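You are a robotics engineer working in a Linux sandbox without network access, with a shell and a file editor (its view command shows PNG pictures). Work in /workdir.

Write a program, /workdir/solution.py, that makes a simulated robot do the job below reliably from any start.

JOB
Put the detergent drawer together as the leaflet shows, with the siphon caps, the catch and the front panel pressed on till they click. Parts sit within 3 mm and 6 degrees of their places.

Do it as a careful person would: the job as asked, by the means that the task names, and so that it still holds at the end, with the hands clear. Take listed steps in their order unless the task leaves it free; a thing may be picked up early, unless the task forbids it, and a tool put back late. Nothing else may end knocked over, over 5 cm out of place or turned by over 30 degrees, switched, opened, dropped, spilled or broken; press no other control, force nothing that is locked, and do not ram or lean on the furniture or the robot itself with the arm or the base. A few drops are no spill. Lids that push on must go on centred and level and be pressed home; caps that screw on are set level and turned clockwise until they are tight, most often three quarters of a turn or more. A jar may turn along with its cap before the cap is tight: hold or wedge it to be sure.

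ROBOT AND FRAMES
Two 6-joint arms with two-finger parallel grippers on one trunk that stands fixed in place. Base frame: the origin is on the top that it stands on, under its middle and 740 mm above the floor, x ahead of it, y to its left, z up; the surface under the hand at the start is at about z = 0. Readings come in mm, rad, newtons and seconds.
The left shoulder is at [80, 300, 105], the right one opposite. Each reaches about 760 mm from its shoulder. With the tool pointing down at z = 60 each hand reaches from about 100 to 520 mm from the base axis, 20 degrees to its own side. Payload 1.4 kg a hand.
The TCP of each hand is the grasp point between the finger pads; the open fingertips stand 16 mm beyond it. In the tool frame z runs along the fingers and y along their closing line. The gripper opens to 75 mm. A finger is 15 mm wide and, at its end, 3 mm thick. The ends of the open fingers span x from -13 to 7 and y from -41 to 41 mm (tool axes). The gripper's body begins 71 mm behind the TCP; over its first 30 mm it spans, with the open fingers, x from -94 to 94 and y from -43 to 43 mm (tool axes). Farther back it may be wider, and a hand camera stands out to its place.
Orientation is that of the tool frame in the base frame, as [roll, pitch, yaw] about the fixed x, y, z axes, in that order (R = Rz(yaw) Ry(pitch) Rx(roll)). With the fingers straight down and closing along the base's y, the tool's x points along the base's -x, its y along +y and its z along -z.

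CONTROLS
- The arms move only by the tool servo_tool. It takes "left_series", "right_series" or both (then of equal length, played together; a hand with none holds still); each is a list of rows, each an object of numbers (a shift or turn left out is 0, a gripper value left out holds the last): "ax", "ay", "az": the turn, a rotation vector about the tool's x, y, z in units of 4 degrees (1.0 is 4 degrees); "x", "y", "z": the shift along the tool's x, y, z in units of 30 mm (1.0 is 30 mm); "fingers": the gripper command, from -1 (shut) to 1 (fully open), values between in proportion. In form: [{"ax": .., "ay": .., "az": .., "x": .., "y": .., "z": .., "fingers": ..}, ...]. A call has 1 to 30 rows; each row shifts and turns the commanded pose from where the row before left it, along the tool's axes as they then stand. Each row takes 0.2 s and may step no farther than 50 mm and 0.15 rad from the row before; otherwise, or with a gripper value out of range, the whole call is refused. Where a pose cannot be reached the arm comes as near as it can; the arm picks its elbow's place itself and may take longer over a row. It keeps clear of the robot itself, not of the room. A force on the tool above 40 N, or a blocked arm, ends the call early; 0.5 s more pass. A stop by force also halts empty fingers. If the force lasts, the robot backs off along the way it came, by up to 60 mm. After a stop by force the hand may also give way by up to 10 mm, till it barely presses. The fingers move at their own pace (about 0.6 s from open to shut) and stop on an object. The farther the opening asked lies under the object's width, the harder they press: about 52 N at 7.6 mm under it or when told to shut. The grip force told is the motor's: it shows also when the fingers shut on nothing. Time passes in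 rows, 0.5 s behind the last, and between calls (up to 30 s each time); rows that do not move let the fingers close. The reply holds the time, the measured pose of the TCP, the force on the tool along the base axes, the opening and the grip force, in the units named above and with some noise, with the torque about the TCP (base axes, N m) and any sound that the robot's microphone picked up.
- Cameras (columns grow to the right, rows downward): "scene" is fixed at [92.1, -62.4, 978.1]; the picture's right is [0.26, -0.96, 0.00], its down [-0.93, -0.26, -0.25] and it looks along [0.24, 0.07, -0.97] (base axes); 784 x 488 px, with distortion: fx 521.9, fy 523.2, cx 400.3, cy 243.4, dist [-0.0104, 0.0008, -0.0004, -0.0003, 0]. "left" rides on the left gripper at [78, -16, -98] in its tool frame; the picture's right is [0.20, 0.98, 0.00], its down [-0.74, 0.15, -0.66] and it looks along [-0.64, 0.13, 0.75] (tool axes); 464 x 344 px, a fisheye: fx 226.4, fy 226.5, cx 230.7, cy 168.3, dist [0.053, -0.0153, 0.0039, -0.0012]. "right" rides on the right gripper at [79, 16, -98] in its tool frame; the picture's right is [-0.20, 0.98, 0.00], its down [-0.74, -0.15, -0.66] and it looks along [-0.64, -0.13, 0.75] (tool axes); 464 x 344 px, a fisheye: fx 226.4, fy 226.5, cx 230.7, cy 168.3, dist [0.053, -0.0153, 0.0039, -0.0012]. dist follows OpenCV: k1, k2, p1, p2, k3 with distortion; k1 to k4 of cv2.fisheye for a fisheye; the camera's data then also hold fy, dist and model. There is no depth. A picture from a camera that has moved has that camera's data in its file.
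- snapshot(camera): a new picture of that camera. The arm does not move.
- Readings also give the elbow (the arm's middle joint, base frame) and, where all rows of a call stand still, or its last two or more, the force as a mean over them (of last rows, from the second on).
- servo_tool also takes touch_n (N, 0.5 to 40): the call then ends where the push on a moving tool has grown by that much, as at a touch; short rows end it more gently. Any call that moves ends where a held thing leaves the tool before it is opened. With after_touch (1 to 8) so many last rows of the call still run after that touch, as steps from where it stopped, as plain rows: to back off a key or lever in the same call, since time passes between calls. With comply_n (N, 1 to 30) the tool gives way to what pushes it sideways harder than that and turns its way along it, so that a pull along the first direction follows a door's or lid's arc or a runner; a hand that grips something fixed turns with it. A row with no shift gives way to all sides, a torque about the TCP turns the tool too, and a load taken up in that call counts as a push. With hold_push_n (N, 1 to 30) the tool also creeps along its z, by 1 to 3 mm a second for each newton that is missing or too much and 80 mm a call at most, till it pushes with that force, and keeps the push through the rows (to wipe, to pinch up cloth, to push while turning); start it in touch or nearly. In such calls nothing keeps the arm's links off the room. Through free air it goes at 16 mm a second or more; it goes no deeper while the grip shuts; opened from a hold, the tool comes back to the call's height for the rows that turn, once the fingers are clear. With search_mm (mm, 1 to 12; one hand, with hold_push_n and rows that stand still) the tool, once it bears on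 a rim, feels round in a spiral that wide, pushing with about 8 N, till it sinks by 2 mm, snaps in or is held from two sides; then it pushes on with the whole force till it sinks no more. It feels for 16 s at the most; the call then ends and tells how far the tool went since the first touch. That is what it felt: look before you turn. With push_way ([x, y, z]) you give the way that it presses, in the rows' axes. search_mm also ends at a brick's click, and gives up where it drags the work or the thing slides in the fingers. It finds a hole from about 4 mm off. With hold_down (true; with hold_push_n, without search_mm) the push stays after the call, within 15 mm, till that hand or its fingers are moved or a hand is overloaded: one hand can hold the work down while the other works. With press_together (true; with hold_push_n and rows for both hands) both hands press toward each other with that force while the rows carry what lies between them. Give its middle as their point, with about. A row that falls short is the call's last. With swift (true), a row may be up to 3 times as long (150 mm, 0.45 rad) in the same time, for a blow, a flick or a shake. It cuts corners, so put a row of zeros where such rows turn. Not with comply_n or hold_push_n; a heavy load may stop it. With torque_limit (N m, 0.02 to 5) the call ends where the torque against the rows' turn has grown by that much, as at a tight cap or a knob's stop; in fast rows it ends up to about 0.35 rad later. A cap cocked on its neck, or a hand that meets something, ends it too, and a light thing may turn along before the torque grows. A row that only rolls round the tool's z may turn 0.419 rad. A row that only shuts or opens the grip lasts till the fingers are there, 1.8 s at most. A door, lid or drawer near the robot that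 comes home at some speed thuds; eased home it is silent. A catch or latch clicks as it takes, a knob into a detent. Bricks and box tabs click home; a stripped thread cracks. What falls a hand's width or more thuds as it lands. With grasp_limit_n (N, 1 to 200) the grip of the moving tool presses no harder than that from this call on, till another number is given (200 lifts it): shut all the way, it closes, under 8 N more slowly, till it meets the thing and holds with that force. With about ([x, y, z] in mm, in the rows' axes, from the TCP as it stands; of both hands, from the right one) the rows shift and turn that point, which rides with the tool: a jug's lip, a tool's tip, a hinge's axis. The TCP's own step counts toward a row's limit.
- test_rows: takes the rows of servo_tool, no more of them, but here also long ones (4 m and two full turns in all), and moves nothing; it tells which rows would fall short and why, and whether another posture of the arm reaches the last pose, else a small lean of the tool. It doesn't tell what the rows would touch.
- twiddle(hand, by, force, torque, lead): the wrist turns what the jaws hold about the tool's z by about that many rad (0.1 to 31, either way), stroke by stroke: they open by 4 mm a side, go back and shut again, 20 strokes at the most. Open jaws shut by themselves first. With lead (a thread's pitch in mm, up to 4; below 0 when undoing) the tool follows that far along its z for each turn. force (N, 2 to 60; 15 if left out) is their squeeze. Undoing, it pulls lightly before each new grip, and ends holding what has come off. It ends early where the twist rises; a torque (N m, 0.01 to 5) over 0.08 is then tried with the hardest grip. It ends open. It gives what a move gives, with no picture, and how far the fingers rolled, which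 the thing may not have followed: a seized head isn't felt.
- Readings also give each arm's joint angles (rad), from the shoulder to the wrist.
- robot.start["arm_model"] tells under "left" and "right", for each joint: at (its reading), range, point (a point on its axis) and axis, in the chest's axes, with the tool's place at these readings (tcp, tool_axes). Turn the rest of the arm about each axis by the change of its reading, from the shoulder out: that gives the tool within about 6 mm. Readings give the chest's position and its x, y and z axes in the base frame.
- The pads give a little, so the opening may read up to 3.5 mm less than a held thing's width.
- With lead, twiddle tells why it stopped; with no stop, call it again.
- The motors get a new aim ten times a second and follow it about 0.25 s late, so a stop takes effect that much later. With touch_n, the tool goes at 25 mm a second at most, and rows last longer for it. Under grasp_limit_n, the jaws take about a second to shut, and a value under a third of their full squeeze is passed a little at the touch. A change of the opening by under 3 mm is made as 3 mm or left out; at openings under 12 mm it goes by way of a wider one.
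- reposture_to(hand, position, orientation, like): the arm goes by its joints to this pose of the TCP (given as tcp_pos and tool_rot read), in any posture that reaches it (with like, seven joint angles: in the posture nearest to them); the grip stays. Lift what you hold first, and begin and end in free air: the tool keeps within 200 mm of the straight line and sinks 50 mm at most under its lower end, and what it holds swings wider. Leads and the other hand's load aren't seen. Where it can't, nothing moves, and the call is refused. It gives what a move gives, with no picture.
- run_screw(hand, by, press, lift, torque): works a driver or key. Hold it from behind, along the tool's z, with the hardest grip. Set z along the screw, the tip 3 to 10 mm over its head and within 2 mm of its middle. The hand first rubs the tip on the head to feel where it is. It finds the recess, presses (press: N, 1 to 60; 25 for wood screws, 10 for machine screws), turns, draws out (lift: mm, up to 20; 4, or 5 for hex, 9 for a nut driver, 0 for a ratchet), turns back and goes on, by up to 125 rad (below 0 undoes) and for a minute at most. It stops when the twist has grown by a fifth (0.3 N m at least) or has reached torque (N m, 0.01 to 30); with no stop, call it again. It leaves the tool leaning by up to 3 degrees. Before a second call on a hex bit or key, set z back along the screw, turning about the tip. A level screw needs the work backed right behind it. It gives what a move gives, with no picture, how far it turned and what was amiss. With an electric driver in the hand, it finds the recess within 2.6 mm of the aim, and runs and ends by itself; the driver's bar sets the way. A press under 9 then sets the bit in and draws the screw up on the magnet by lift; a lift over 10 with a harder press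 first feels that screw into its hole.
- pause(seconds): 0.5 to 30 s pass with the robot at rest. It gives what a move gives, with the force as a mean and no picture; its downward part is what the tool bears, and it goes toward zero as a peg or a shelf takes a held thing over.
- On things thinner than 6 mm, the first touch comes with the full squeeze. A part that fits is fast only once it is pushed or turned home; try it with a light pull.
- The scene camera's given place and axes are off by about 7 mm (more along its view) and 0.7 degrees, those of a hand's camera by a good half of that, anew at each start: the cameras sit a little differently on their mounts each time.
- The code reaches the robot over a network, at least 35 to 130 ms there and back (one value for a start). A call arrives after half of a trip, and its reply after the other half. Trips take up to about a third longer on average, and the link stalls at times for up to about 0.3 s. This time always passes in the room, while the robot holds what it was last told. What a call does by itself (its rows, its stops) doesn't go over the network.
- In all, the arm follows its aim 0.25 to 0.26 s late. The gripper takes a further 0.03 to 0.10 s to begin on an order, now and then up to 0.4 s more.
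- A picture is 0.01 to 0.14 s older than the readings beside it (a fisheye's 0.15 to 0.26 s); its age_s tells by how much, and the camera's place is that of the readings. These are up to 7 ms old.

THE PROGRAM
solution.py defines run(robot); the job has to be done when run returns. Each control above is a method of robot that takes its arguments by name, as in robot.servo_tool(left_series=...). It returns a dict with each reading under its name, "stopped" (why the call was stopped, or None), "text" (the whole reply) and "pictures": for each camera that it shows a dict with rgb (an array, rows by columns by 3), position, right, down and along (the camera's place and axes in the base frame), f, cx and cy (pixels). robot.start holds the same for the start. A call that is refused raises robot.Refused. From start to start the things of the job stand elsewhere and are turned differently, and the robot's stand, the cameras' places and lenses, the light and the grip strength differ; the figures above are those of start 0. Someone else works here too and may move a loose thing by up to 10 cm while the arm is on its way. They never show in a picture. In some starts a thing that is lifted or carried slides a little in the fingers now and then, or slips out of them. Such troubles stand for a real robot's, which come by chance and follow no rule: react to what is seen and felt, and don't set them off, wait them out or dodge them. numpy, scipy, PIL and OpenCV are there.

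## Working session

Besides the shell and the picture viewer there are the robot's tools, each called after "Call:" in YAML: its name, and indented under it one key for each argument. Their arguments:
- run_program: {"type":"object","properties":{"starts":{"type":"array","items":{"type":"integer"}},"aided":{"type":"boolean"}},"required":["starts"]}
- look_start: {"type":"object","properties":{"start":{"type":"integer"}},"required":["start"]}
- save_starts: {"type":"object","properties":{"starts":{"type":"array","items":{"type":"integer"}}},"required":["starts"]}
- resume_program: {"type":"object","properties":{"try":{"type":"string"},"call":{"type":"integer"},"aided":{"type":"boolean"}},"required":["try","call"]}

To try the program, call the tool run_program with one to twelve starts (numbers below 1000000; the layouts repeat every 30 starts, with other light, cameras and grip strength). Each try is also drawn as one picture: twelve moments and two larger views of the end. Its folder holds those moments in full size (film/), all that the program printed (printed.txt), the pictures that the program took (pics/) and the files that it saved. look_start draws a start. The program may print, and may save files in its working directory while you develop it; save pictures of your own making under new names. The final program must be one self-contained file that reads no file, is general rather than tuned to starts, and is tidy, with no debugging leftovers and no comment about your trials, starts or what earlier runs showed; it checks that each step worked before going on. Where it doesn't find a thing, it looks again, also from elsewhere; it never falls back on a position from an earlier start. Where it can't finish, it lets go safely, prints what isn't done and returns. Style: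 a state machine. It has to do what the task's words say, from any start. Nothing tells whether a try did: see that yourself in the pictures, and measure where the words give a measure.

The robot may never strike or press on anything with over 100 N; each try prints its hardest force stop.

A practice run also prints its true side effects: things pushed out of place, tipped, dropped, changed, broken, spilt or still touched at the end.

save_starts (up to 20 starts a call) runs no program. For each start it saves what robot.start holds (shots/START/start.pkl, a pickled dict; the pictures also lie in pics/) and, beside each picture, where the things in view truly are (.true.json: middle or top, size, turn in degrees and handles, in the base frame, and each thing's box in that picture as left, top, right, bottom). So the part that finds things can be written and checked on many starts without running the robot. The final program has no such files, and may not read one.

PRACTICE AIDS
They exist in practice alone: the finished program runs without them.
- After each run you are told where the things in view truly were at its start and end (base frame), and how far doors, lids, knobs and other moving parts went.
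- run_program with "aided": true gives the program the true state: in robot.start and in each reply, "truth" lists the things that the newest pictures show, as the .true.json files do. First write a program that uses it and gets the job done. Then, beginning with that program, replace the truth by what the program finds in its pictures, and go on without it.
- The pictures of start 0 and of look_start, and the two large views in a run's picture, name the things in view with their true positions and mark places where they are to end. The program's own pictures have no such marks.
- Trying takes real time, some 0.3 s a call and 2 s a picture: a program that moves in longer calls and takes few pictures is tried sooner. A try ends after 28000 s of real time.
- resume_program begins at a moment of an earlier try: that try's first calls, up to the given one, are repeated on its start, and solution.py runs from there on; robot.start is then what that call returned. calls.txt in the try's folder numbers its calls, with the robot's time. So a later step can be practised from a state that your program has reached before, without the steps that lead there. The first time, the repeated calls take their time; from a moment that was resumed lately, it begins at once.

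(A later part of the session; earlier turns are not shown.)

```bash
cd /workdir; cat src/d_vision.py src/c_parts.py
```

```text
# ---------------------------------------------------------------- pictures

DARK = "dark"
BLOOM = 0.26  # pixels by which a lit face seems to overhang its edge


def blur(image, sigma):
    return cv2.GaussianBlur(image, (0, 0), sigma)


def sample(image, uv, how=cv2.INTER_LINEAR):
    """Values of an image at pixel places; zero outside."""
    flat = uv.astype(np.float32).reshape(uv.shape[0], -1, 2)
    if flat.size == 0:
        return np.zeros(uv.shape[:-1] + image.shape[2:])
    return cv2.remap(image, flat, None, how).reshape(uv.shape[:-1] + image.shape[2:])


class View:
    """A picture with its lens, split into brightness and colour."""

    def __init__(self, picture):
        self.rgb = picture["rgb"]
        self.focal = np.array([picture["f"], picture["fy"]])
        self.centre = np.array([picture["cx"], picture["cy"]])
        self.dist = picture["dist"]
        self.fisheye = picture["model"] == "fisheye"
        left, _, right = np.linalg.svd(np.array([picture["right"], picture["down"], picture["along"]]).T)
        self.told = pose(left @ right, picture["position"])
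        image = blur(self.rgb.astype(np.float32), 0.6)
        self.light = image.mean(-1)
        shares = image / np.maximum(self.light, 1)[..., None]
        plain = (self.light > 60) & (self.light < 220) & (np.ptp(shares, axis=-1) < 0.4)
        self.level = np.median(self.light[plain])
        red, green, blue = (image / np.median(shares[plain], axis=0)).transpose(2, 0, 1)
        self.chroma = blur(np.dstack([red - (green + blue) / 2, (green - blue) * 0.866]), 0.5)
        self.strength = np.linalg.norm(self.chroma, axis=-1) / (self.light + 12)
        self.hue = np.arctan2(self.chroma[..., 1], self.chroma[..., 0]) / DEG
        self.usable = np.zeros(self.light.shape, np.uint8)
        self.usable[3:-3, 3:-3] = 1
        if self.fisheye:
            rows, columns = np.indices(self.light.shape)
            self.usable[np.hypot(columns - self.centre[0], rows - self.centre[1]) > 261] = 0
        self.slopes = {}

    def lens(self, slant):
        """Distance from the picture's middle, in focal lengths, of rays at these angles."""
        d = self.dist
        if self.fisheye:
            t = np.minimum(slant * slant, 2.2)
            return slant * (1 + t * (d[0] + t * (d[1] + t * (d[2] + t * d[3]))))
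        radius = np.tan(np.minimum(slant, 1.2))
        t = np.minimum(radius * radius, 2)
        return radius * (1 + t * (d[0] + t * d[1]))

    def project(self, points):
        across = np.hypot(points[..., 0], points[..., 1]) + 1e-9
        scale = self.lens(np.arctan2(across, points[..., 2])) / across
        return points[..., :2] * scale[..., None] * self.focal + self.centre

    def rays(self, uv):
        flat = (uv - self.centre) / self.focal
        radius = np.linalg.norm(flat, axis=-1, keepdims=True) + 1e-9
        slants = np.linspace(0, 1.2, 400)
        slant = np.interp(radius, self.lens(slants), slants)
        return np.concatenate([flat / radius * np.sin(slant), np.cos(slant)], axis=-1)

    def shows(self, uv):
        return sample(self.usable, uv[:, None], cv2.INTER_NEAREST)[:, 0] > 0

    def share(self, colour):
        """For each pixel, from 0 to 1, how surely it has this colour."""
        if colour is None:
            cream = blur((self.chroma.sum(-1) * 0.7 / (self.light + 12)).astype(np.float32), 1) / 0.08
            white = cream + np.log((self.light + 10) / self.level)
            plain = cv2.erode((self.strength < 0.24).astype(np.uint8), np.ones((3, 3), np.uint8))
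            white -= np.percentile(white[self.usable > 0], 35)
            return (np.clip(white * 4 - 0.6, 0, 1) * plain).astype(np.float32)
        hue, strength = colour
        off = np.abs((self.hue - hue + 180) % 360 - 180)
        width = 11 if 15 < hue < 60 else 24
        return (np.clip(self.strength / strength * 3.5 - 1.2, 0, 1) * np.clip((width - off) / 4, 0, 1)).astype(np.float32)

    def signals(self, colour):
        """Two images to find edges in: brightness, and what sets this colour off from the rest."""
        if colour in (None, DARK):
            return np.dstack([self.light, -self.light])
        way = np.array([np.cos(colour[0] * DEG), np.sin(colour[0] * DEG)], np.float32)
        return np.dstack([self.light, self.chroma @ way / colour[1] * 0.6]).astype(np.float32)

    def slope(self, colour, sigma):
        """Gradients of both signals after blurring, against the brightness around."""
        if (colour, sigma) not in self.slopes:
            image = blur(self.signals(colour), sigma)
            gradient = np.stack([cv2.Sobel(image, -1, 1, 0), cv2.Sobel(image, -1, 0, 1)], -1) * sigma / 8
            self.slopes[colour, sigma] = (gradient / (image[..., :1, None] + 20)).reshape(*self.light.shape, 4)
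        return self.slopes[colour, sigma]


class Outline:
    """The edges of a shape that a camera sees, each with the side that should be the brighter one."""

    def __init__(self, view, shape, colour, T, up, screens=()):
        self.view, self.colour = view, colour
        eye = inv(T)[:3, 3]
        ray = unit(eye - shape.point)
        facing_first, facing_second = (shape.first * ray).sum(1) > 0, (shape.second * ray).sum(1) > 0
        crease = facing_first & facing_second
        i = np.flatnonzero((facing_first != facing_second) | (crease & shape.sharp))
        i = i[~shape.hides(eye, shape.point[i] + 0.3 * unit(shape.first[i] + shape.second[i]) + 0.3 * ray[i])]
        self.whole = len(i)
        i = i[view.shows(view.project(apply(T, shape.point[i])))]
        for screen, place, margin in screens:
            local = inv(place)
            i = i[~screen.hides(local[:3, 3], apply(local @ T, shape.point[i]), margin)]
        point, first, second, crease = shape.point[i], shape.first[i], shape.second[i], crease[i]
        grazing = unit(np.cross(shape.along[i], ray[i]))
        outward = np.where(crease[:, None], unit(first + second), grazing * np.sign((grazing * (first + second)).sum(1))[:, None])
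        point = point + shape.rounding[i, None] * (outward - first - second)
        soft = crease & (shape.rounding[i] > 1)
        uv = view.project(apply(T, point))
        along = view.project(apply(T, point + shape.along[i])) - uv
        lit_first = np.where(crease, first @ up > second @ up, facing_first[i])[:, None]
        lit, other = np.where(lit_first, first, second), np.where(lit_first, second, first)
        inward = unit(lit * (lit * other).sum(1)[:, None] - other)
        normal = unit(along)[:, ::-1] * [-1, 1]
        normal *= np.sign(((view.project(apply(T, point + 0.5 * inward)) - uv) * normal).sum(1))[:, None]
        beside = apply(inv(T), view.rays(uv - 1.5 * normal) * 3000)
        rim = ~crease & ~shape.hides(eye, beside)
        top = (lit @ up > 0.7) & ~(crease & (other @ up > 0.7))
        length = np.linalg.norm(along, axis=1)
        keep = length > 0.25 * np.linalg.norm(shape.along[i], axis=1) * view.focal[0] / np.linalg.norm(eye - point, axis=1)
        keep &= rim | (colour != DARK)
        self.channel = (rim & (colour is not None)).astype(int)[keep]
        self.signed = (top | (rim & (colour is not None)))[keep]
        self.point, self.uv, self.normal, self.rim = point[keep], uv[keep], normal[keep], rim[keep]
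        self.weight = np.minimum(length[keep] / 3, 1) * np.where(self.signed, 1, 0.4) * np.where(soft[keep], 0.25, 1)
        self.length = length[keep][self.signed].sum()

    def steps(self, reach):
        """Places and clearness of the steps in the picture across each edge."""
        across = np.arange(-reach - 1, reach + 1.01, 0.5)
        along = self.normal[:, ::-1] * [-1, 1]
        places = (self.uv[:, None, None] + across[:, None, None] * self.normal[:, None, None]
                  + np.array([-1.2, 0, 1.2])[:, None] * along[:, None, None])
        profile = sample(self.view.signals(self.colour), places).mean(2)
        profile = profile[np.arange(len(profile)), :, self.channel] * 120 / self.view.level
        rise = profile[:, 2:] - profile[:, :-2]
        rise = np.where(self.signed[:, None], rise, np.abs(rise))
        before, here, after = rise[:, :-2], rise[:, 1:-1], rise[:, 2:]
        peak = (here >= before) & (here > after) & (here > 2)
        place = across[2:-2] + 0.25 * (before - after) / np.minimum(before - 2 * here + after, -1e-6)
        return np.where(peak, place, 99) + BLOOM * (self.signed & (self.channel == 0))[:, None], np.minimum(here / 10, 1) * peak

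    def slopes(self, T):
        """Pixel places of the edges, and how they move across themselves as the shape is nudged."""
        points = apply(T, self.point)
        uv = self.view.project(points)
        shift = np.stack([((self.view.project(points + 0.1 * T[:3, k]) - uv) * self.normal).sum(1) * 10
                          for k in range(3)], 1)
        return uv, np.c_[shift, np.cross(self.point, shift)]


def search(outline, T, cov, pixels):
    """Random search for the pose whose edges lie best on the picture's, within the covariance."""
    rng = np.random.default_rng(0)
    i = np.flatnonzero(outline.signed)
    i = i[::max(1, len(i) // 150)]
    point = outline.point[i]
    way = np.zeros((len(i), 2, 2))
    way[np.arange(len(i)), outline.channel[i]] = outline.normal[i]
    root = np.linalg.cholesky(cov + 1e-12 * np.eye(6))
    tries = rng.normal(size=(int(np.clip(pixels ** 2 * 12, 200, 3000)), 6)) * 1.2
    tries[0], scale = 0, 1.0
    while True:
        sigma = 3.0 if scale * pixels > 6 else 2.0 if scale * pixels > 2.5 else 1.2
        moves = tries @ root.T
        moved = point @ Rotation.from_rotvec(moves[:, 3:]).as_matrix().transpose(0, 2, 1) + moves[:, None, :3]
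        slope = sample(outline.view.slope(outline.colour, sigma), outline.view.project(apply(T, moved)))
        score = np.tanh((slope * way.reshape(-1, 4)).sum(-1) / 0.06).mean(1) - 0.002 * (tries ** 2).sum(1)
        best = tries[np.argsort(-score)[:24]]
        scale *= 0.6
        if scale * pixels < 0.6:
            return T @ nudge(root @ best[0])
        jolts = rng.normal(size=(240, 6)) * scale * rng.uniform(0.2, 1, (240, 1))
        tries = np.vstack([best, best[rng.integers(len(best), size=240)] + jolts])


class Sighting:
    """A shape's pose in a camera's frame, fitted to the picture from a guess with a covariance."""

    def __init__(self, view, shape, colour, guess, cov, up, screens=()):
        self.pose, self.score, self.length, self.seen = guess, 0.0, 0.0, 0.0
        outline = Outline(view, shape, colour, guess, up, screens)
        if outline.length < 15:
            return
        slopes = outline.slopes(guess)[1]
        pixels = np.sqrt(((slopes @ cov) * slopes).sum(1).mean())
        T = search(outline, guess, cov, pixels) if pixels > 1.2 else guess
        prior = np.linalg.inv(cov + spread(0.01, 0.01))
        for reach in (3.5, 2.5, 2.0):
            outline = Outline(view, shape, colour, T, up, screens)
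            if outline.length < 15:
                return
            places, clear = outline.steps(reach)
            rows = np.arange(len(places))
            for sigma in reach * np.array([0.6, 0.4, 0.3, 0.3]):
                uv, slopes = outline.slopes(T)
                gaps = places - ((uv - outline.uv) * outline.normal).sum(1)[:, None]
                likeness = clear * np.exp(-0.5 * (gaps / sigma) ** 2)
                pick = likeness.argmax(1)
                gap, match = gaps[rows, pick], likeness[rows, pick]
                weighted = slopes.T * match * outline.weight / sigma ** 2
                self.information = weighted @ slopes
                move = np.linalg.solve(self.information + prior, weighted @ gap - prior @ offset(inv(guess) @ T))
                self.pull = weighted @ gap - self.information @ move
                T = T @ nudge(move)
        self.pose, self.outline, self.gap, self.match, self.slopes = T, outline, gap, match, slopes
        self.length, self.seen = outline.length, len(outline.point) / outline.whole
        self.score = np.average(match[outline.signed], weights=outline.weight[outline.signed])


def silhouette(view, kind, T):
    """The pixels that a thing covers, as a mask and the place of the mask's corner."""
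    outlines = [view.project(apply(T, points)) for points in kind.lumps]
    corner = np.floor(np.vstack(outlines).min(0)).astype(int) - 8
    size = np.ceil(np.vstack(outlines).max(0)).astype(int) + 8 - corner
    mask = np.zeros(size[::-1], np.uint8)
    for outline in outlines:
        cv2.fillConvexPoly(mask, cv2.convexHull(((outline - corner) * 16).astype(np.int32)), 1, shift=4)
    return mask, corner


def window(image, corner, shape):
    """Part of an image; zero outside."""
    shift = np.float32([[1, 0, -corner[0]], [0, 1, -corner[1]]])
    return cv2.warpAffine(image, shift, (int(shape[1]), int(shape[0])), flags=cv2.INTER_NEAREST)


def contrast(view, kind, T, share, free, reach):
    """How much better a thing's silhouette has its colour than the ring round it, at the best shift in pixels."""
    mask, corner = silhouette(view, kind, T)
    ring = cv2.dilate(mask, np.ones((9, 9), np.uint8)) - cv2.dilate(mask, np.ones((3, 3), np.uint8))
    shape = np.add(mask.shape, 2 * reach)
    share, free = window(share, corner - reach, shape), window(free, corner - reach, shape)
    means = []
    for part in (mask.astype(np.float32), ring.astype(np.float32)):
        count = cv2.matchTemplate(free, part, cv2.TM_CCORR)
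        means.append((cv2.matchTemplate(share * free, part, cv2.TM_CCORR) / (count + 5), count / (part.sum() + 1)))
    (inside, shown), (outside, _) = means
    score = (inside - outside) * np.minimum(shown / kind.enough, 1)
    best = np.unravel_index(score.argmax(), score.shape)
    return score[best], np.array(best[::-1]) - reach


def ribbing(view, T):
    """How clearly the catch's ribs show if it has this pose, as lines on its top or as teeth on its outline.

    Above 1 is clear; zero if they can't be told from there.
    """
    ray = unit(inv(T)[:3, 3] - [0, 0, 27])
    if abs(ray[0]) > 0.85:
        lines, channel, clear = grid([9 * np.sign(ray[0])], np.linspace(25.5, 30, 10)), 1, 0.015
    elif ray[2] > 0.4:
        lines, channel, clear = grid(np.linspace(-7, 7, 20), [27.6]), 0, 0.01
    else:
        return 0
    y = np.linspace(-12, 12, 49)
    values = sample(view.signals(ORANGE), view.project(apply(T, [[(x, along, z) for along in y] for x, z in lines])))
    taper = np.cos(y / 13 * np.pi / 2)
    trends = np.linalg.qr(taper[:, None] * np.vander(y, 4))[0]
    beat = taper * np.exp(2j * np.pi * y / RIB_PITCH)
    beat = taper * (beat - trends @ (trends.T @ beat)) * 2 / (taper @ taper)
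    return abs(values[..., channel].mean(0) @ beat) / (values[..., 0].mean() + 1) / clear


# ---------------------------------------------------------------- the parts

# Hue in degrees and strength of each colour; white things have none.
PINK, YELLOW, GREEN, BLUE, ORANGE, BROWN = (-16, 0.27), (48.5, 0.68), (137, 0.33), (-146, 0.6), (26.5, 0.82), (33.5, 0.38)
RIM = 46.0
FLOOR = 4.0
RIB_PITCH = 6.0
UPRIGHT = np.eye(3)
HALF_TURN = (0, 180)
ANY_TURN = tuple(range(0, 360, 15))


def drawer_shape():
    walls = [(-72, 72, -120, -116.6), (-65, 65, -116.6, -100.5), (-65, -62.5, -100.5, 120), (62.5, 65, -100.5, 120),
             (-62.5, 62.5, 117.5, 120), (3.5, 10.5, -100.5, 117.5), (10.5, 62.5, -22.5, -4.3), (10.5, 62.5, 57.7, 65.9),
             (-62.5, 3.5, -52.5, -49.4), (-62.5, -55.5, -100.5, -52.5), (-3.5, 3.5, -100.5, -52.5)]
    socket = [(23.1, 25.6, 73.8, 110.5), (47.3, 49.9, 73.8, 110.5), (25.6, 47.3, 73.8, 76.4), (25.6, 47.3, 108, 110.5)]
    guides = [(x, x + 5, y, y + 2.55) for x in (-62.5, -1.5) for y in (-0.3, 7.9, 59.9, 68.2)]
    return Shape([box(*w, 0, RIM) for w in walls + socket + guides] + [box(-62.5, 62.5, -100.5, 117.5, 0, FLOOR)])


def panel_shape():
    hooks = [box(s * x0, s * x1, y0, 9.4, 0, 45.6) for s in (-1, 1) for x0, x1, y0 in ((72.8, 77.7, 0), (66.4, 72.8, 5.2))]
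    return Shape([box(-85, 85, -19.6, 0, 0, 72, 2.5), box(-59.6, 59.6, 0, 4.8, 46.3, 51.4)] + hooks)


def cup_shape(half, stem):
    x, y = 22.25, half - 2.75
    walls = [(-25, -x, -half, half), (x, 25, -half, half), (-x, x, -half, -y), (-x, x, y, half)]
    solids = [box(*w, 0, 55.8) for w in walls] + [box(-x, x, -y, y, 0, 2.5)]
    return Shape(solids + ([drum(2.5, 4.05, 44.4, 4.05), drum(44.4, 4.05, 46, 2.6)] if stem else []))


def leaflet_shape():
    return Shape([Solid([(x, y, z) for x in (-210, 210) for y, z in ((0, 0), (141, 265), (142, 264), (1, 0))])], 8)


class Kind:
    """A sort of thing. Its frame has its origin under its middle as it stands upright.

    rests: how it may be laid out on the table; falls: how else it may come to lie;
    turns: turns about its z that leave it the same;
    pinches: places to grip it, as closing axis, width, points for the pads' middles, and a handicap;
    enough: how much of it a picture has to show.
    """

    def __init__(self, shape, colour, rests=(UPRIGHT,), falls=(), turns=(0,), pinches=(), enough=0.8):
        self.shape, self.colour, self.pinches, self.enough = shape, colour, pinches, enough
        self.lumps = [thinned(along_edges([s], 30), 4) for s in (shape.solids if colour == BLUE else [shape.hull])]
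        self.turns = [pose(about(EZ, a)) for a in turns]
        self.rests = [pose(R, np.r_[-(R @ shape.middle)[:2], -(shape.corners @ R[2]).min()]) for R in rests + falls]
        self.usual = len(rests)
        self.surface = thinned(along_edges([shape.hull], 12), 8)


def cup_kind(half, colour, stem):
    heights = [59, 57, 55, 48, 36]
    pinches = [(0, 50, grid([0], [0, 12 - half, half - 12], heights), 0)]
    pinches += [(1, 2 * half, grid([0, -13, 13], [0], heights), 0)] * (half <= 30)
    pinches += [(0, 3, grid([-23.6, 23.6], [0], [56, 50]), 1.5), (1, 3, grid([0], [1.4 - half, half - 1.4], [56, 50]), 1)] * stem
    return Kind(cup_shape(half, stem), colour, (UPRIGHT,), (about(EX, 90), about(EY, 90), about(EX, 180)), HALF_TURN, pinches)


DRAWER = Kind(drawer_shape(), None)
LEAFLET = Kind(leaflet_shape(), None, enough=0.3)
STAND = Kind(Shape([box(-40, 40, 2.5, 25, 0, 21), box(-40, 40, -25, -2.5, 0, 21), box(-40, 40, -2.5, 2.5, 0, 6)]), BROWN, turns=HALF_TURN, enough=0.55)
PANEL = Kind(panel_shape(), None, (UPRIGHT, about(EX, 90)), (), (0,),
             [(1, 19.6, grid([0, -20, 20, -40, 40], [-9.8], [65, 67]), 0),
              (0, 11.3, grid([-72, 72], [9.5, 10.5, 11.5, 12.5, 13.5], [28, 38]), 0)])
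CATCH = Kind(Shape([box(-10, 10, -15, 15, 0, 27.7, 1.6)], 1.5), ORANGE, (UPRIGHT, about(EY, 90)),
             (about(EX, 90), about(EX, 180)), HALF_TURN,
             [(0, 20, grid([0], [0, -5, 5], [31, 29, 27, 22, 14, 5]), 0),
              (1, 30, grid([0, -4, 4, -8, 8], [0], [31, 29, 27, 24, 20, 14, 5, 0]), 0)])
GATE = Kind(Shape([box(-32, 32, -1.8, 1.8, 0, 49.6, 1), box(-17.7, 17.7, -5.6, 5.6, 47.5, 61.8, 1.5)], 2), BLUE,
            (about(EX, 85.3),), (), HALF_TURN, [(1, 12, grid([0], [0], [58, 60, 62]), 0), (0, 36, grid([0], [0, -4, -8, 4, 8], [58, 61]), 0)])
BASKET = cup_kind(23, GREEN, False)
BLEACH = cup_kind(30, YELLOW, True)
SOFTENER = cup_kind(38, PINK, True)
CAP = Kind(Shape([drum(0, 11.3, 13.5, 8.9), drum(13.5, 8.9, 48.8, 8.9), drum(48.8, 14.95, 52, 14.95), drum(52, 7.7, 67, 7.7)], 2),
           BLUE, (UPRIGHT, about(EX, 85.8)), (), ANY_TURN, [(0, 16, grid([0], [0, -3, 3], [62, 64, 66]), 0), (0, 18, grid([0], [0, -3, 3], [26, 36]), 0)])

# Where the gate stands in its stand.
SLOT = pose(None, (0, 0, 6))
```

```bash
cd /workdir; cat src/e_motion.py src/g_plan.py
```

```text
# ---------------------------------------------------------------- moving an arm

SAG = np.array([-1.5, -2.5, 10, -2.5, -1.5, -1.5]) / 1000  # rad by which the joints rest off their aim
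PLAY = np.array([7.5, 25.5, 19.5, 12.5, 12.5, 12.5]) / 1000  # rad that friction keeps them short of it
RUN_UP = np.array([14, 16, 16, 14, 10, 12]) / 1000  # rad that take up the gears' slack
STIFFNESS = np.array([80, 80, 80, 10, 10, 10]) * 1000.0  # N mm per rad


class Halted(Exception):
    """An arm's move ended early, or has no way."""

    def __init__(self, arm, reason):
        super().__init__("%s arm: %s" % (arm.hand, reason))
        self.arm = arm


def row_between(a, b):
    step = offset(inv(a) @ b) / np.r_[[30] * 3, [4 * DEG] * 3]
    return dict(zip(("x", "y", "z", "ax", "ay", "az"), step.tolist()))


def grip_row(width):
    return {"fingers": float(np.clip(width / 37.6 - 1, -1, 1))}


class Drive:
    """Moves an arm along joint paths, leading each joint by the play that its friction gives it."""

    def __init__(self, robot, hand):
        self.robot, self.hand, self.other = robot, hand, None
        self.clicked = False
        self.read(robot.start)
        self.aim, self.aim_known = self.q.copy(), True
        self.lead, self.way, self.gain = -SAG, np.zeros(6), 1

    def read(self, reply):
        R = Rotation.from_euler("xyz", reply[self.hand + "_tool_rot"]).as_matrix()
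        self.q = inverse(self.hand, pose(R, reply[self.hand + "_tcp_pos"]))
        self.posture = reply[self.hand + "_joint angles"]
        self.width, self.squeeze = reply[self.hand + "_gripper_width"], reply[self.hand + "_finger_force"]

    def take(self, reply):
        """Takes in the reply to a move of this arm. A stop sets the aims of both arms to where they are."""
        self.clicked |= bool(re.search("^heard:.*(snap|click)", reply["text"], re.MULTILINE))
        for arm in (self, self.other):
            arm.read(reply)
            if reply["stopped"]:
                arm.aim, arm.aim_known, arm.way = arm.q, True, np.zeros(6)

    def send(self, rows):
        for i in range(0, len(rows), 30):
            reply = self.robot.servo_tool(**{self.hand + "_series": rows[i:i + 30]})
            self.take(reply)
            if reply["stopped"]:
                raise Halted(self, reply["stopped"])
            if re.search("out of reach|would meet", reply["text"]):
                self.aim, self.aim_known, self.way = self.q - SAG, False, np.zeros(6)
                raise Halted(self, "it fell short")

    def play(self, aims, width=None, still=1):
        """Takes the aim through these joint angles, each in a row of its own or in several."""
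        rows = []
        for aim in np.clip(aims, LOWEST + 0.01, HIGHEST - 0.01):
            count, excess = 0, 2
            while excess > 1:
                count = max(count + 1, int(count * excess))
                poses = forward(self.hand, np.linspace(self.aim, aim, count + 1))
                steps = np.array([offset(inv(a) @ b) for a, b in zip(poses, poses[1:])])
                excess = max(np.linalg.norm(steps[:, :3], axis=1).max() / 45, np.linalg.norm(steps[:, 3:], axis=1).max() / 0.145)
            rows += [row_between(a, b) for a, b in zip(poses, poses[1:])]
            self.aim = aim
        if width is not None:
            rows[0].update(grip_row(width))
        self.send(rows + [{}] * still)

    def reset_aim(self):
        """In free air, makes the aim a known one again."""
        T = forward(self.hand, self.q - SAG)
        try:
            reply = self.robot.reposture_to(hand=self.hand, position=T[:3, 3].tolist(), like=self.posture,
                                            orientation=Rotation.from_matrix(T[:3, :3]).as_euler("xyz").tolist())
        except self.robot.Refused:
            return
        self.aim, self.aim_known, self.lead = inverse(self.hand, T), True, -SAG
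        self.take(reply)

    def follow(self, path, width=None, still=3):
        """Goes briskly through joint angles, taking up most of the play where a joint turns back."""
        aims, before = [], self.q
        for q in path:
            if np.abs(q - before).max() < 1e-9 and aims:
                continue
            way = np.where(np.abs(q - before) > 0.001, np.sign(q - before), self.way)
            if not aims and np.abs(q - before).max() < 0.05:
                aims.append(before + self.lead + way * PLAY * 0.8)
            self.lead = (self.lead + SAG) * np.exp(-np.linalg.norm(q - before) / 0.6) - SAG
            aims.append(q + self.lead + way * PLAY * 0.8)
            self.way, before = way, q
        self.gain = 0.8
        self.play(aims, width, still)

    def approach(self, q, run_up):
        """Eases up to these angles over a run-up for each joint, and learns by how much the aim has to lead."""
        way = np.sign(run_up)
        self.play([q - run_up + self.lead - way * PLAY] * 2
                  + [q - share * run_up + self.lead + way * PLAY for share in (1, 0.6, 0.3, 0.1, 0)])
        excess = self.lead + SAG + self.gain * (q - self.q)
        self.lead = np.clip(excess, -0.04, 0.04) - SAG
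        self.aim_known &= np.abs(excess).max() < 0.04
        self.way, self.gain = way, max(self.gain / (1 + self.gain), 0.35)

    def glide(self, path):
        """Goes on slowly through joint angles, each joint one way, turning back only those that have far to go."""
        way = np.where(np.abs(path[-1] - self.q) > 0.005, np.sign(path[-1] - self.q), self.way)
        turning = [self.q + self.lead + way * PLAY * 0.8] * bool((way != self.way).any())
        self.way = way
        self.play(turning + list(path + self.lead + way * PLAY))

    def creep(self, q):
        """Goes a little farther toward these angles, with the joints that need not turn back."""
        self.play([self.aim + np.where((q - self.q) * self.way > 0, q - self.q, 0)])

    def relax(self):
        """Stops pushing on anything."""
        self.way = np.zeros(6)
        self.play([(self.aim + self.q - SAG) / 2, self.q - SAG])

    def bending(self, point, force):
        """How far the aim has to lie ahead for this force, in the tool's axes, at this point of the tool."""
        return jacobian(self.hand, self.q).T @ np.r_[force, np.cross(point, force)] / STIFFNESS

    def fingers(self, width):
        self.send([grip_row(width), {}])


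# ---------------------------------------------------------------- planning

TALLEST = 72.0
FIXTURES = Shape([drum(0, 58, 40, 58), drum(0, 32, 900, 32)]
                 + [s for y in (-300, 300) for s in (box(10, 110, y - 50, y + 50, 0, 140), box(20, 100, y - 105, y + 105, 0, 12))], 500)
AROUND_LEAFLET = Shape([Solid([(x, y, z) for x in (-222, 222) for y, z in ((-8, 0), (136, 272), (150, 272), (200, 0))])], 500)
ANY_LEAFLET = Shape([Solid([(x, y, z) for y in (-560, 520) for x, z in ((440, 0), (580, 270), (820, 270), (820, 0))])], 500)


class Room:
    """Height map of all that stands on the table, and the place that the other arm takes."""

    CORNER, SIZE = np.array([-260, -920]), np.array([1200, 1840])

    def __init__(self, world, without=None):
        self.world, self.maps = world, {}
        self.heights = np.zeros(self.SIZE, np.uint16)
        shapes = [(FIXTURES, np.eye(4))] + [(ANY_LEAFLET, np.eye(4))] * (not world.things["leaflet"].known)
        shapes += [(AROUND_LEAFLET if t.kind is LEAFLET else t.kind.shape, t.world()) for t in world.known(without) if not t.held()]
        for shape, T in shapes:
            for solid in shape.solids:
                self.add(solid, T)

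    def add(self, solid, T):
        corners = apply(T, solid.corners)[:, :2] - self.CORNER
        low, high = (np.clip(c, 0, self.SIZE).astype(int) for c in (corners.min(0) - 1, corners.max(0) + 2))
        x, y = (np.arange(low[k], high[k], dtype=np.float32) + self.CORNER[k] + 0.5 for k in range(2))
        top, bottom = np.full((len(x), len(y)), 999, np.float32), np.full((len(x), len(y)), -99, np.float32)
        for a, b, c, d in (solid.planes @ inv(T)).astype(np.float32):
            level = (0.3 - d - a * x[:, None] - b * y) / (c if abs(c) > 1e-4 else 1e-4)
            top, bottom = (np.minimum(top, level), bottom) if c > -1e-4 else (top, np.maximum(bottom, level))
        patch = self.heights[low[0]:high[0], low[1]:high[1]]
        patch[:] = np.maximum(patch, np.where(top > bottom, top, 0).clip(0, 999))

    def gap(self, points, radius, floor=0):
        """For each set of points, its least height above all that is within the radius."""
        cell = 1 if radius < 8 else 4
        if radius not in self.maps:
            heights = self.heights if cell == 1 else cv2.dilate(self.heights, np.ones((4, 4), np.uint8), anchor=(0, 0))[::4, ::4]
            size = 2 * (radius // cell) + 1
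            self.maps[radius] = cv2.dilate(heights, cv2.getStructuringElement(cv2.MORPH_ELLIPSE, (size, size)))
        index = np.clip((points[..., :2] - self.CORNER) // cell, 0, self.SIZE // cell - 1).astype(int)
        return (points[..., 2] - np.maximum(self.maps[radius][index[..., 0], index[..., 1]], floor)).min(-1)

    def near_gap(self, arm, q, width, load=None):
        """Above zero where postures leave the few mm that slow and watched moves need."""
        T = arm.tool_at(q)
        gaps = [self.gap(apply_each(T, tip_points(width)), 2) - 1.8, self.gap(apply_each(T, body_points(arm.hand, width)), 8) - 6,
                self.gap(arm_balls(arm.hand, q + arm.error())[..., 3:, :], 48) - BALL - 4]
        return np.min(gaps + ([] if load is None else [self.gap(apply_each(T, load), 2) - 1]), axis=0)

    def far_gap(self, arm, q, width, load=None):
        """Above zero where postures leave room for brisk moves, even if loose things have been shifted."""
        points = np.vstack([tip_points(width)[::4], body_points(arm.hand, width)] + ([] if load is None else [load]))
        return np.minimum(self.gap(apply_each(arm.tool_at(q), points), 20, TALLEST) - 14,
                          self.gap(arm_balls(arm.hand, q + arm.error())[..., 3:, :], 60, TALLEST) - BALL - 14)

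    def robot_gaps(self, arm, q, margin):
        """Above zero where postures keep the hand off its own arm, the wrist in front, and the arm off the other one."""
        hand, balls = self.cloud(arm, q)
        gaps = [np.linalg.norm(hand[:, ::3, None] - balls[:, None, :9], axis=-1).min((1, 2)) - BALL - 12, own_gap(arm.hand, q) + 2,
                ((chain(arm.hand, q)[1][3] - foot(arm.hand)) * rolls(2, -SIDE[arm.hand] * q[:, 0])[..., 0]).sum(1) - 50]
        for points, radius in zip(self.cloud(arm.other, arm.other.q[None]), (5, BALL)):
            tree = cKDTree(points[0])
            gaps.append(np.minimum(tree.query(hand[:, ::3])[0].min(1), tree.query(balls)[0].min(1) - BALL) - radius - margin)
        return np.transpose(gaps)

    def cloud(self, arm, q):
        points = [tip_points(OPEN)[::12], body_points(arm.hand, OPEN)] + [p for p in [self.world.load(arm)] if p is not None]
        return apply_each(arm.tool_at(q), np.vstack(points)), arm_balls(arm.hand, q + arm.error())


@functools.lru_cache(None)
def grasps(kind):
    """The ways to grip a kind of thing: tool poses in its frame, widths, and what speaks against each."""
    pad = np.array([(x, 0, z) for x, z in grid(np.arange(-19.5, 6, 1.5), np.arange(-7.25, 16, 1.5)) if x > -19 + 0.85 * z])
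    found = []
    for axis, width, points, handicap in kind.pinches:
        closing = np.eye(3)[axis]
        hand = np.vstack([tip_points(round(width + 2)), body_points("left", round(width + 2)), body_points("right", 0)[-30:]])
        for point, side, angle in grid(points, (1, -1) if len(kind.turns) == 1 else (1,), range(0, 360, 15)):
            along = about(closing, angle) @ -EZ
            R = np.array([np.cross(side * closing, along), side * closing, along]).T
            G = pose(R, point - R @ PAD)
            touched = [pad[kind.shape.distance(apply(G, pad + s * (width / 2 - 1.2) * EY)) < 0] for s in (-1, 1)]
            area = min(len(t) for t in touched) * 1.5 ** 2
            gap = min(kind.shape.distance(apply(G, hand)).min(), gripper(round(width + 2)).distance(apply(inv(G), kind.shape.point)).min())
            if area > 25 and gap > 0.3:
                aside = np.linalg.norm((apply(G, np.vstack(touched).mean(0)) - kind.shape.middle)[:2] * (1 - closing[:2]))
                found.append((G, round(width), handicap + 80 / min(area, 250) + 0.05 * min(aside, 40)))
    return tuple(np.array(column) for column in zip(*found))


def catches(kind, grasp, opening, up, margin):
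    """Whether the open hand would catch on a thing on its way straight up from a grasp, or down to it."""
    return gripper(int(opening)).hides(-1e4 * up @ grasp[:3, :3], apply(inv(grasp), kind.shape.point[::2]), margin).any()


class Station:
    """A place where an arm takes or leaves a thing, coming straight down by the stroke."""

    def __init__(self, arm, grasp, width, cost, place, stroke):
        self.arm, self.grasp, self.width, self.place, self.stroke, self.cost = arm, grasp, width, place, stroke, cost


def station_costs(room, arm, tools, widths, strokes):
    """What speaks against each tool pose as the lower end of a stroke; endless if it can't be done."""
    cost = np.full(len(tools), np.inf)
    i = np.flatnonzero(tools[:, 2, 2] < -0.15)
    low = arm.joints_for(tools[i])
    high = arm.joints_for(tools[i] + np.multiply.outer(strokes[i], pose(None, EZ) - np.eye(4)))
    slack = np.minimum(leeway(low), leeway(high))
    reached = (slack > 0.04) & (np.abs(high - low).max(1) < 1)
    i, low, high, slack = i[reached], low[reached], high[reached], slack[reached]
    for width in np.unique(widths[i]):
        k = np.flatnonzero(widths[i] == width)
        k = k[room.near_gap(arm, low[k], width + 8) > 0]
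        own = np.minimum(own_gap(arm.hand, low[k]), own_gap(arm.hand, high[k]))
        k, own = k[own > 0], own[own > 0]
        T = tools[i[k]]
        tips = [room.gap(apply_each(T, tip_points(w)), r) for w, r in ((width + 8, 2), (min(width + 14, OPEN), 4))]
        body = room.gap(apply_each(T, body_points(arm.hand, width + 8)), 16)
        view = T[:, 2, :3] @ arm.camera.pose[:3, 2]
        cost[i[k]] = (2 * (1 + T[:, 2, 2]) + (1 + view) + 25 * np.maximum(0.25 - slack[k], 0) ** 2 * 2 + 2 * np.maximum(0.9 - low[k, 2], 0)
                      + 0.3 * np.clip(4.5 - tips[0], 0, 3) + 0.1 * np.clip(3 - tips[1], 0, 5) + 0.08 * np.clip(16 - body, 0, 10)
                      + 0.06 * np.maximum(20 - own, 0) + 3 * np.maximum(low[k, 2] - 2.4, 0)
                      + sum(weight * np.exp(-((low[k] - q) ** 2).sum(1) / 0.3 ** 2) for q, weight in arm.shunned))
    return cost


def over_turns(room, arm, kind, places, poses, widths, stroke=None):
    """For places and grasps: the least cost among the thing's turns, the pose that has it, and the strokes."""
    turned = np.asarray(places)[:, None] @ np.array(kind.turns)
    tools = turned[:, None] @ poses[None, :, None]
    top = apply_each(turned[:, 0], kind.shape.hull.corners)[..., 2].max(-1)[:, None, None]
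    lowest = apply_each(tools, FINGER_END[:2])[..., 2].min(-1)
    lowest = np.minimum(lowest - top, room.gap(apply_each(tools, tip_points(30)[::16]), 12))
    strokes = np.maximum(9 - lowest, 20) if stroke is None else np.full(tools.shape[:3], stroke)
    costs = station_costs(room, arm, tools.reshape(-1, 4, 4), np.broadcast_to(widths[:, None], strokes.shape).ravel(), strokes.ravel())
    costs, ups = costs.reshape(strokes.shape), turned[..., 2, :3].round(2)
    for up in np.unique(ups.reshape(-1, 3), axis=0):
        facing = (ups == up).all(-1)
        for k in np.flatnonzero((np.isfinite(costs) & facing[:, None]).any((0, 2))):
            if catches(kind, poses[k], widths[k] + 8, up, 1.5):
                costs[:, k][facing] += np.inf if catches(kind, poses[k], widths[k] + 8, up, 0.2) else 0.5
    best = costs.argmin(2)
    return costs.min(2), turned[np.arange(len(turned))[:, None], best], np.take_along_axis(strokes, best[..., None], 2)[..., 0]


def off_the_table(kind, rest):
    """Zero for the grasps that can be had when a thing rests on the table like this, else endless."""
    poses, widths, _ = grasps(kind)
    turned = rest @ np.array(kind.turns)
    tools = turned[None] @ poses[:, None]
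    lowest = np.minimum(apply_each(tools, tip_points(8))[..., 2].min(-1) - 2, apply_each(tools, body_points("left", 8))[..., 2].min(-1) - 6)
    above = (lowest > 0) & (tools[..., 2, 2] < -0.3)
    free = [any(not catches(kind, G, width + 8, T[2, :3], 0.2) for T in turned[i]) for G, width, i in zip(poses, widths, above)]
    return np.where(free, 0, np.inf)


def best_of_each_way(costs, poses):
    """The cheapest grasp of each direction."""
    order = np.argsort(costs)[:np.isfinite(costs).sum()]
    return order[np.unique(poses[order, :3, :3].round(2).reshape(-1, 9) + 0.0, axis=0, return_index=True)[1]]


def free_places(room, thing, rest, home, rng):
    """Some poses in which a thing can be set down well apart from all others, with the detours to them."""
    kind = thing.kind
    period = 360 // len(kind.turns) if rest[2, 2] > 0.9 else 360
    turned = np.array([pose(about(EZ, yaw)) @ rest for yaw in range(0, period, 15)])
    places = np.vstack([pose(None, (x, y, 0)) @ turned for x, y in grid(range(180, 461, 40), range(-520, 521, 40))])
    places = places[room.gap(apply_each(places, kind.surface), 32) > -0.5]
    detours = sum(np.linalg.norm(places[:, :2, 3] - end[:2], axis=1) for end in (thing.middle(), home[:3, 3]))
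    near = np.argsort(detours + 800 * rng.random(len(places)))[:40 if period == 15 else 200]
    return places[near], detours[near]


def plan_move(world, thing, home, stroke, rng):
    """A station to take a thing at, one to leave it at, and whether that is its home or a place for a new grip."""
    kind, room = thing.kind, Room(world, thing)
    poses, widths, flaws = grasps(kind)
    takes = [over_turns(room, arm, kind, [thing.world()], poses, widths, stroke if thing.parent else None) for arm in world.arms]
    fits = [over_turns(room, arm, kind, [home], poses, widths, stroke) for arm in world.arms]
    take, fit = (np.array([result[0][0] for result in results]) for results in (takes, fits))
    fit += 3 * (poses[:, 2, 2] > -np.cos(35 * DEG))
    onward, stop = 1.5 * (fit + flaws), np.full(take.shape, -1)
    if (take + onward).min() > 7 and not (kind is GATE and thing.parent):
        up = thing.world()[2, 2]
        rests = kind.rests if up < -0.9 else kind.rests[:1] + [nearest_rest(kind, thing.world(), kind.rests)] * bool(up < 0.9)
        places, detours = (np.concatenate(c) for c in zip(*[free_places(room, thing, rest, home, rng) for rest in rests]))
        bare = [off_the_table(kind, rest) for rest in rests]
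        roles = [*take] + [role + b for role in (*take, *fit, *bare) for b in bare]
        chosen = np.unique(np.concatenate([best_of_each_way(role + flaws, poses) for role in roles]))
        leaves = [over_turns(room, arm, kind, places, poses[chosen], widths[chosen]) for arm in world.arms]
        between = np.array([result[0] for result in leaves])
        for _ in range(3):
            from_place = (between + onward[:, None, chosen]).min((0, 2)) + 2 + detours / 1000
            via = between + flaws[chosen] + from_place[:, None]
            stop[:, chosen] = np.where(via.min(1) < onward[:, chosen], via.argmin(1), stop[:, chosen])
            onward[:, chosen] = np.minimum(via.min(1), onward[:, chosen])
    a, k = np.unravel_index((take + onward).argmin(), take.shape)
    if not np.isfinite(take[a, k] + onward[a, k]):
        return None
    last = stop[a, k] < 0
    ends = [(takes[a], (0, k)), (fits[a], (0, k)) if last else (leaves[a], (stop[a, k], np.searchsorted(chosen, k)))]
    return [Station(world.arms[a], poses[k], widths[k], *(column[i] for column in result)) for result, i in ends] + [last]


def plan_set_down(world, arm, thing, grasp, width, rng):
    """A station at which an arm can stand or lay on the table what it holds with this grasp, or None."""
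    kind, room = thing.kind, Room(world)
    rests = [kind.rests[0], nearest_rest(kind, thing.world(), kind.rests)]
    places, detours = (np.concatenate(c) for c in zip(*[free_places(room, thing, rest, thing.world(), rng) for rest in rests]))
    costs, turned, strokes = (column[:, 0] for column in over_turns(room, arm, kind, places, grasp[None], np.array([width])))
    i = (costs + detours / 500).argmin()
    return Station(arm, grasp, width, costs[i], turned[i], strokes[i]) if np.isfinite(costs[i]) else None


def plan_push(world, thing):
    """The arm that can best push on a thing's top with shut fingers, its tool's pose on the thing, and its point of touch."""
    top, room = np.r_[thing.kind.shape.middle[:2], thing.kind.shape.high[2]], Room(world, thing)
    turns = np.array([about(EZ, yaw) @ about(EY, 180 + tilt) for yaw, tilt in grid(range(0, 360, 15), range(-40, 41, 10))])
    tips = FINGER_END[:2].mean(0) - np.outer(np.sign(turns[:, 2, 0].round(2)), 5 * EX)
    poses = np.array([pose(R, top - R @ tip) for R, tip in zip(turns, tips)])
    costs = np.array([station_costs(room, arm, thing.world() @ poses, np.zeros(len(poses), int), np.full(len(poses), 20))
                      for arm in world.arms]) + 6 * (1 + turns[:, 2, 2])
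    a, k = np.unravel_index(costs.argmin(), costs.shape)
    return (world.arms[a], poses[k], tips[k]) if np.isfinite(costs[a, k]) else None


def raised(q, angle):
    return q - angle * np.eye(6)[1]


def ladder(room, arm, T, width):
    """Postures that lead up from a tool pose, straight as far as the arm can, until there is room for brisk moves."""
    steps, straight = [arm.joints_for(T)], True
    for height in (4, *range(12, 150, 12)):
        q = arm.joints_for(shifted(T, height * EZ))
        straight = straight and leeway(q) > 0.04
        steps.append(q if straight else raised(steps[-1], 0.03))
        if room.far_gap(arm, steps[-1], width, room.world.load(arm)) > 0:
            break
    return steps


def route(room, arm, goal, width, rng):
    """Joint angles that lead from the arm's posture to the goal, or None."""
    load, start = room.world.load(arm), arm.q
    ends = arm.tool_at(np.array([start, goal]))[:, :3, 3]
    allowed = min(room.near_gap(arm, np.array([start, goal]), width, load).min() - 1, 0)
    cramped = np.minimum(room.robot_gaps(arm, start[None], 40) - 4, 0)

    def free(a, b):
        q = np.linspace(a, b, int(np.abs(b - a) @ [25, 25, 20, 14, 10, 7]) + 3)[1:]
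        close = np.linalg.norm(arm.tool_at(q)[:, None, :2, 3] - ends[:, :2], axis=2).min(1) < 35
        gaps = np.where(close, room.near_gap(arm, q, width, load) - allowed, room.far_gap(arm, q, width, load))
        return (gaps > 0).all() and (room.robot_gaps(arm, q, 40 * (not close.all())) > cramped).all()

    lifts = [[raised(end, a) for a in (0, 0.1, 0.2, 0.35, 0.55) if leeway(raised(end, a)) > 0.02] for end in (start, goal)]
    ups, downs = ([q for q in lifted if free(end, q)] or [end] for lifted, end in zip(lifts, (start, goal)))
    for a, b in sorted(grid(ups, downs), key=lambda pair: -pair[0][1] - pair[1][1]):
        if free(a, b):
            return [a, b, goal]
    a, b = ups[-1], downs[-1]
    for i in range(60):
        share = rng.uniform(0.2, 1, 6) * [0, 1, 1, 1, 1, 0.5]
        first, second = (np.clip(q + share * (PARKED - q) + rng.normal(size=6) * i / 200, LOWEST + 0.1, HIGHEST - 0.1) for q in (a, b))
        if free(a, first) and free(first, second) and free(second, b):
            return [a, first, second, b, goal]
    return None


def viewpoints(room, arm, points, distances, rng, judge):
    """Postures from which an arm's camera sees these points, the best first; judge rates the ways of looking."""
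    count, target = 5000, points.mean(0)
    rays = unit(rng.normal(size=(count, 3)))
    rays[:, 2] = -np.abs(rays[:, 2])
    distance = rng.uniform(*distances, count)
    across = unit(np.cross(rays, rng.normal(size=(count, 3))))
    aside = Rotation.from_euler("xy", np.c_[rng.uniform(-26, -16, count), rng.uniform(-22, 22, count)], degrees=True)
    cameras = np.tile(np.eye(4), (count, 1, 1))
    cameras[:, :3, :3] = np.stack([across, np.cross(rays, across), rays], -1) @ aside.as_matrix()
    cameras[:, :3, 3] = target - rays * distance[:, None]
    q = arm.joints_for(cameras @ inv(arm.camera.pose))
    costs = judge(rays) + distance / 200 + 0.1 * np.abs(q - arm.q).max(1)
    i = np.flatnonzero(leeway(q) > 0.15)
    i = i[room.far_gap(arm, q[i], OPEN) > 0]
    i = i[np.argsort(costs[i])]
    i = i[(room.robot_gaps(arm, q[i], 60) > 0).all(1)][:30]
    screens = arm.other.screens(3) + [(t.kind.shape, t.world(), -0.3) for t in room.world.known()]
    for k in i:
        hidden = np.any([shape.hides(apply(inv(T), cameras[k, :3, 3]), apply(inv(T), points), margin)
                         for shape, T, margin in screens], axis=0)
        costs[k] += 5 * hidden.mean()
    return [(costs[k], q[k]) for k in i[np.argsort(costs[i])][:4]]
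```

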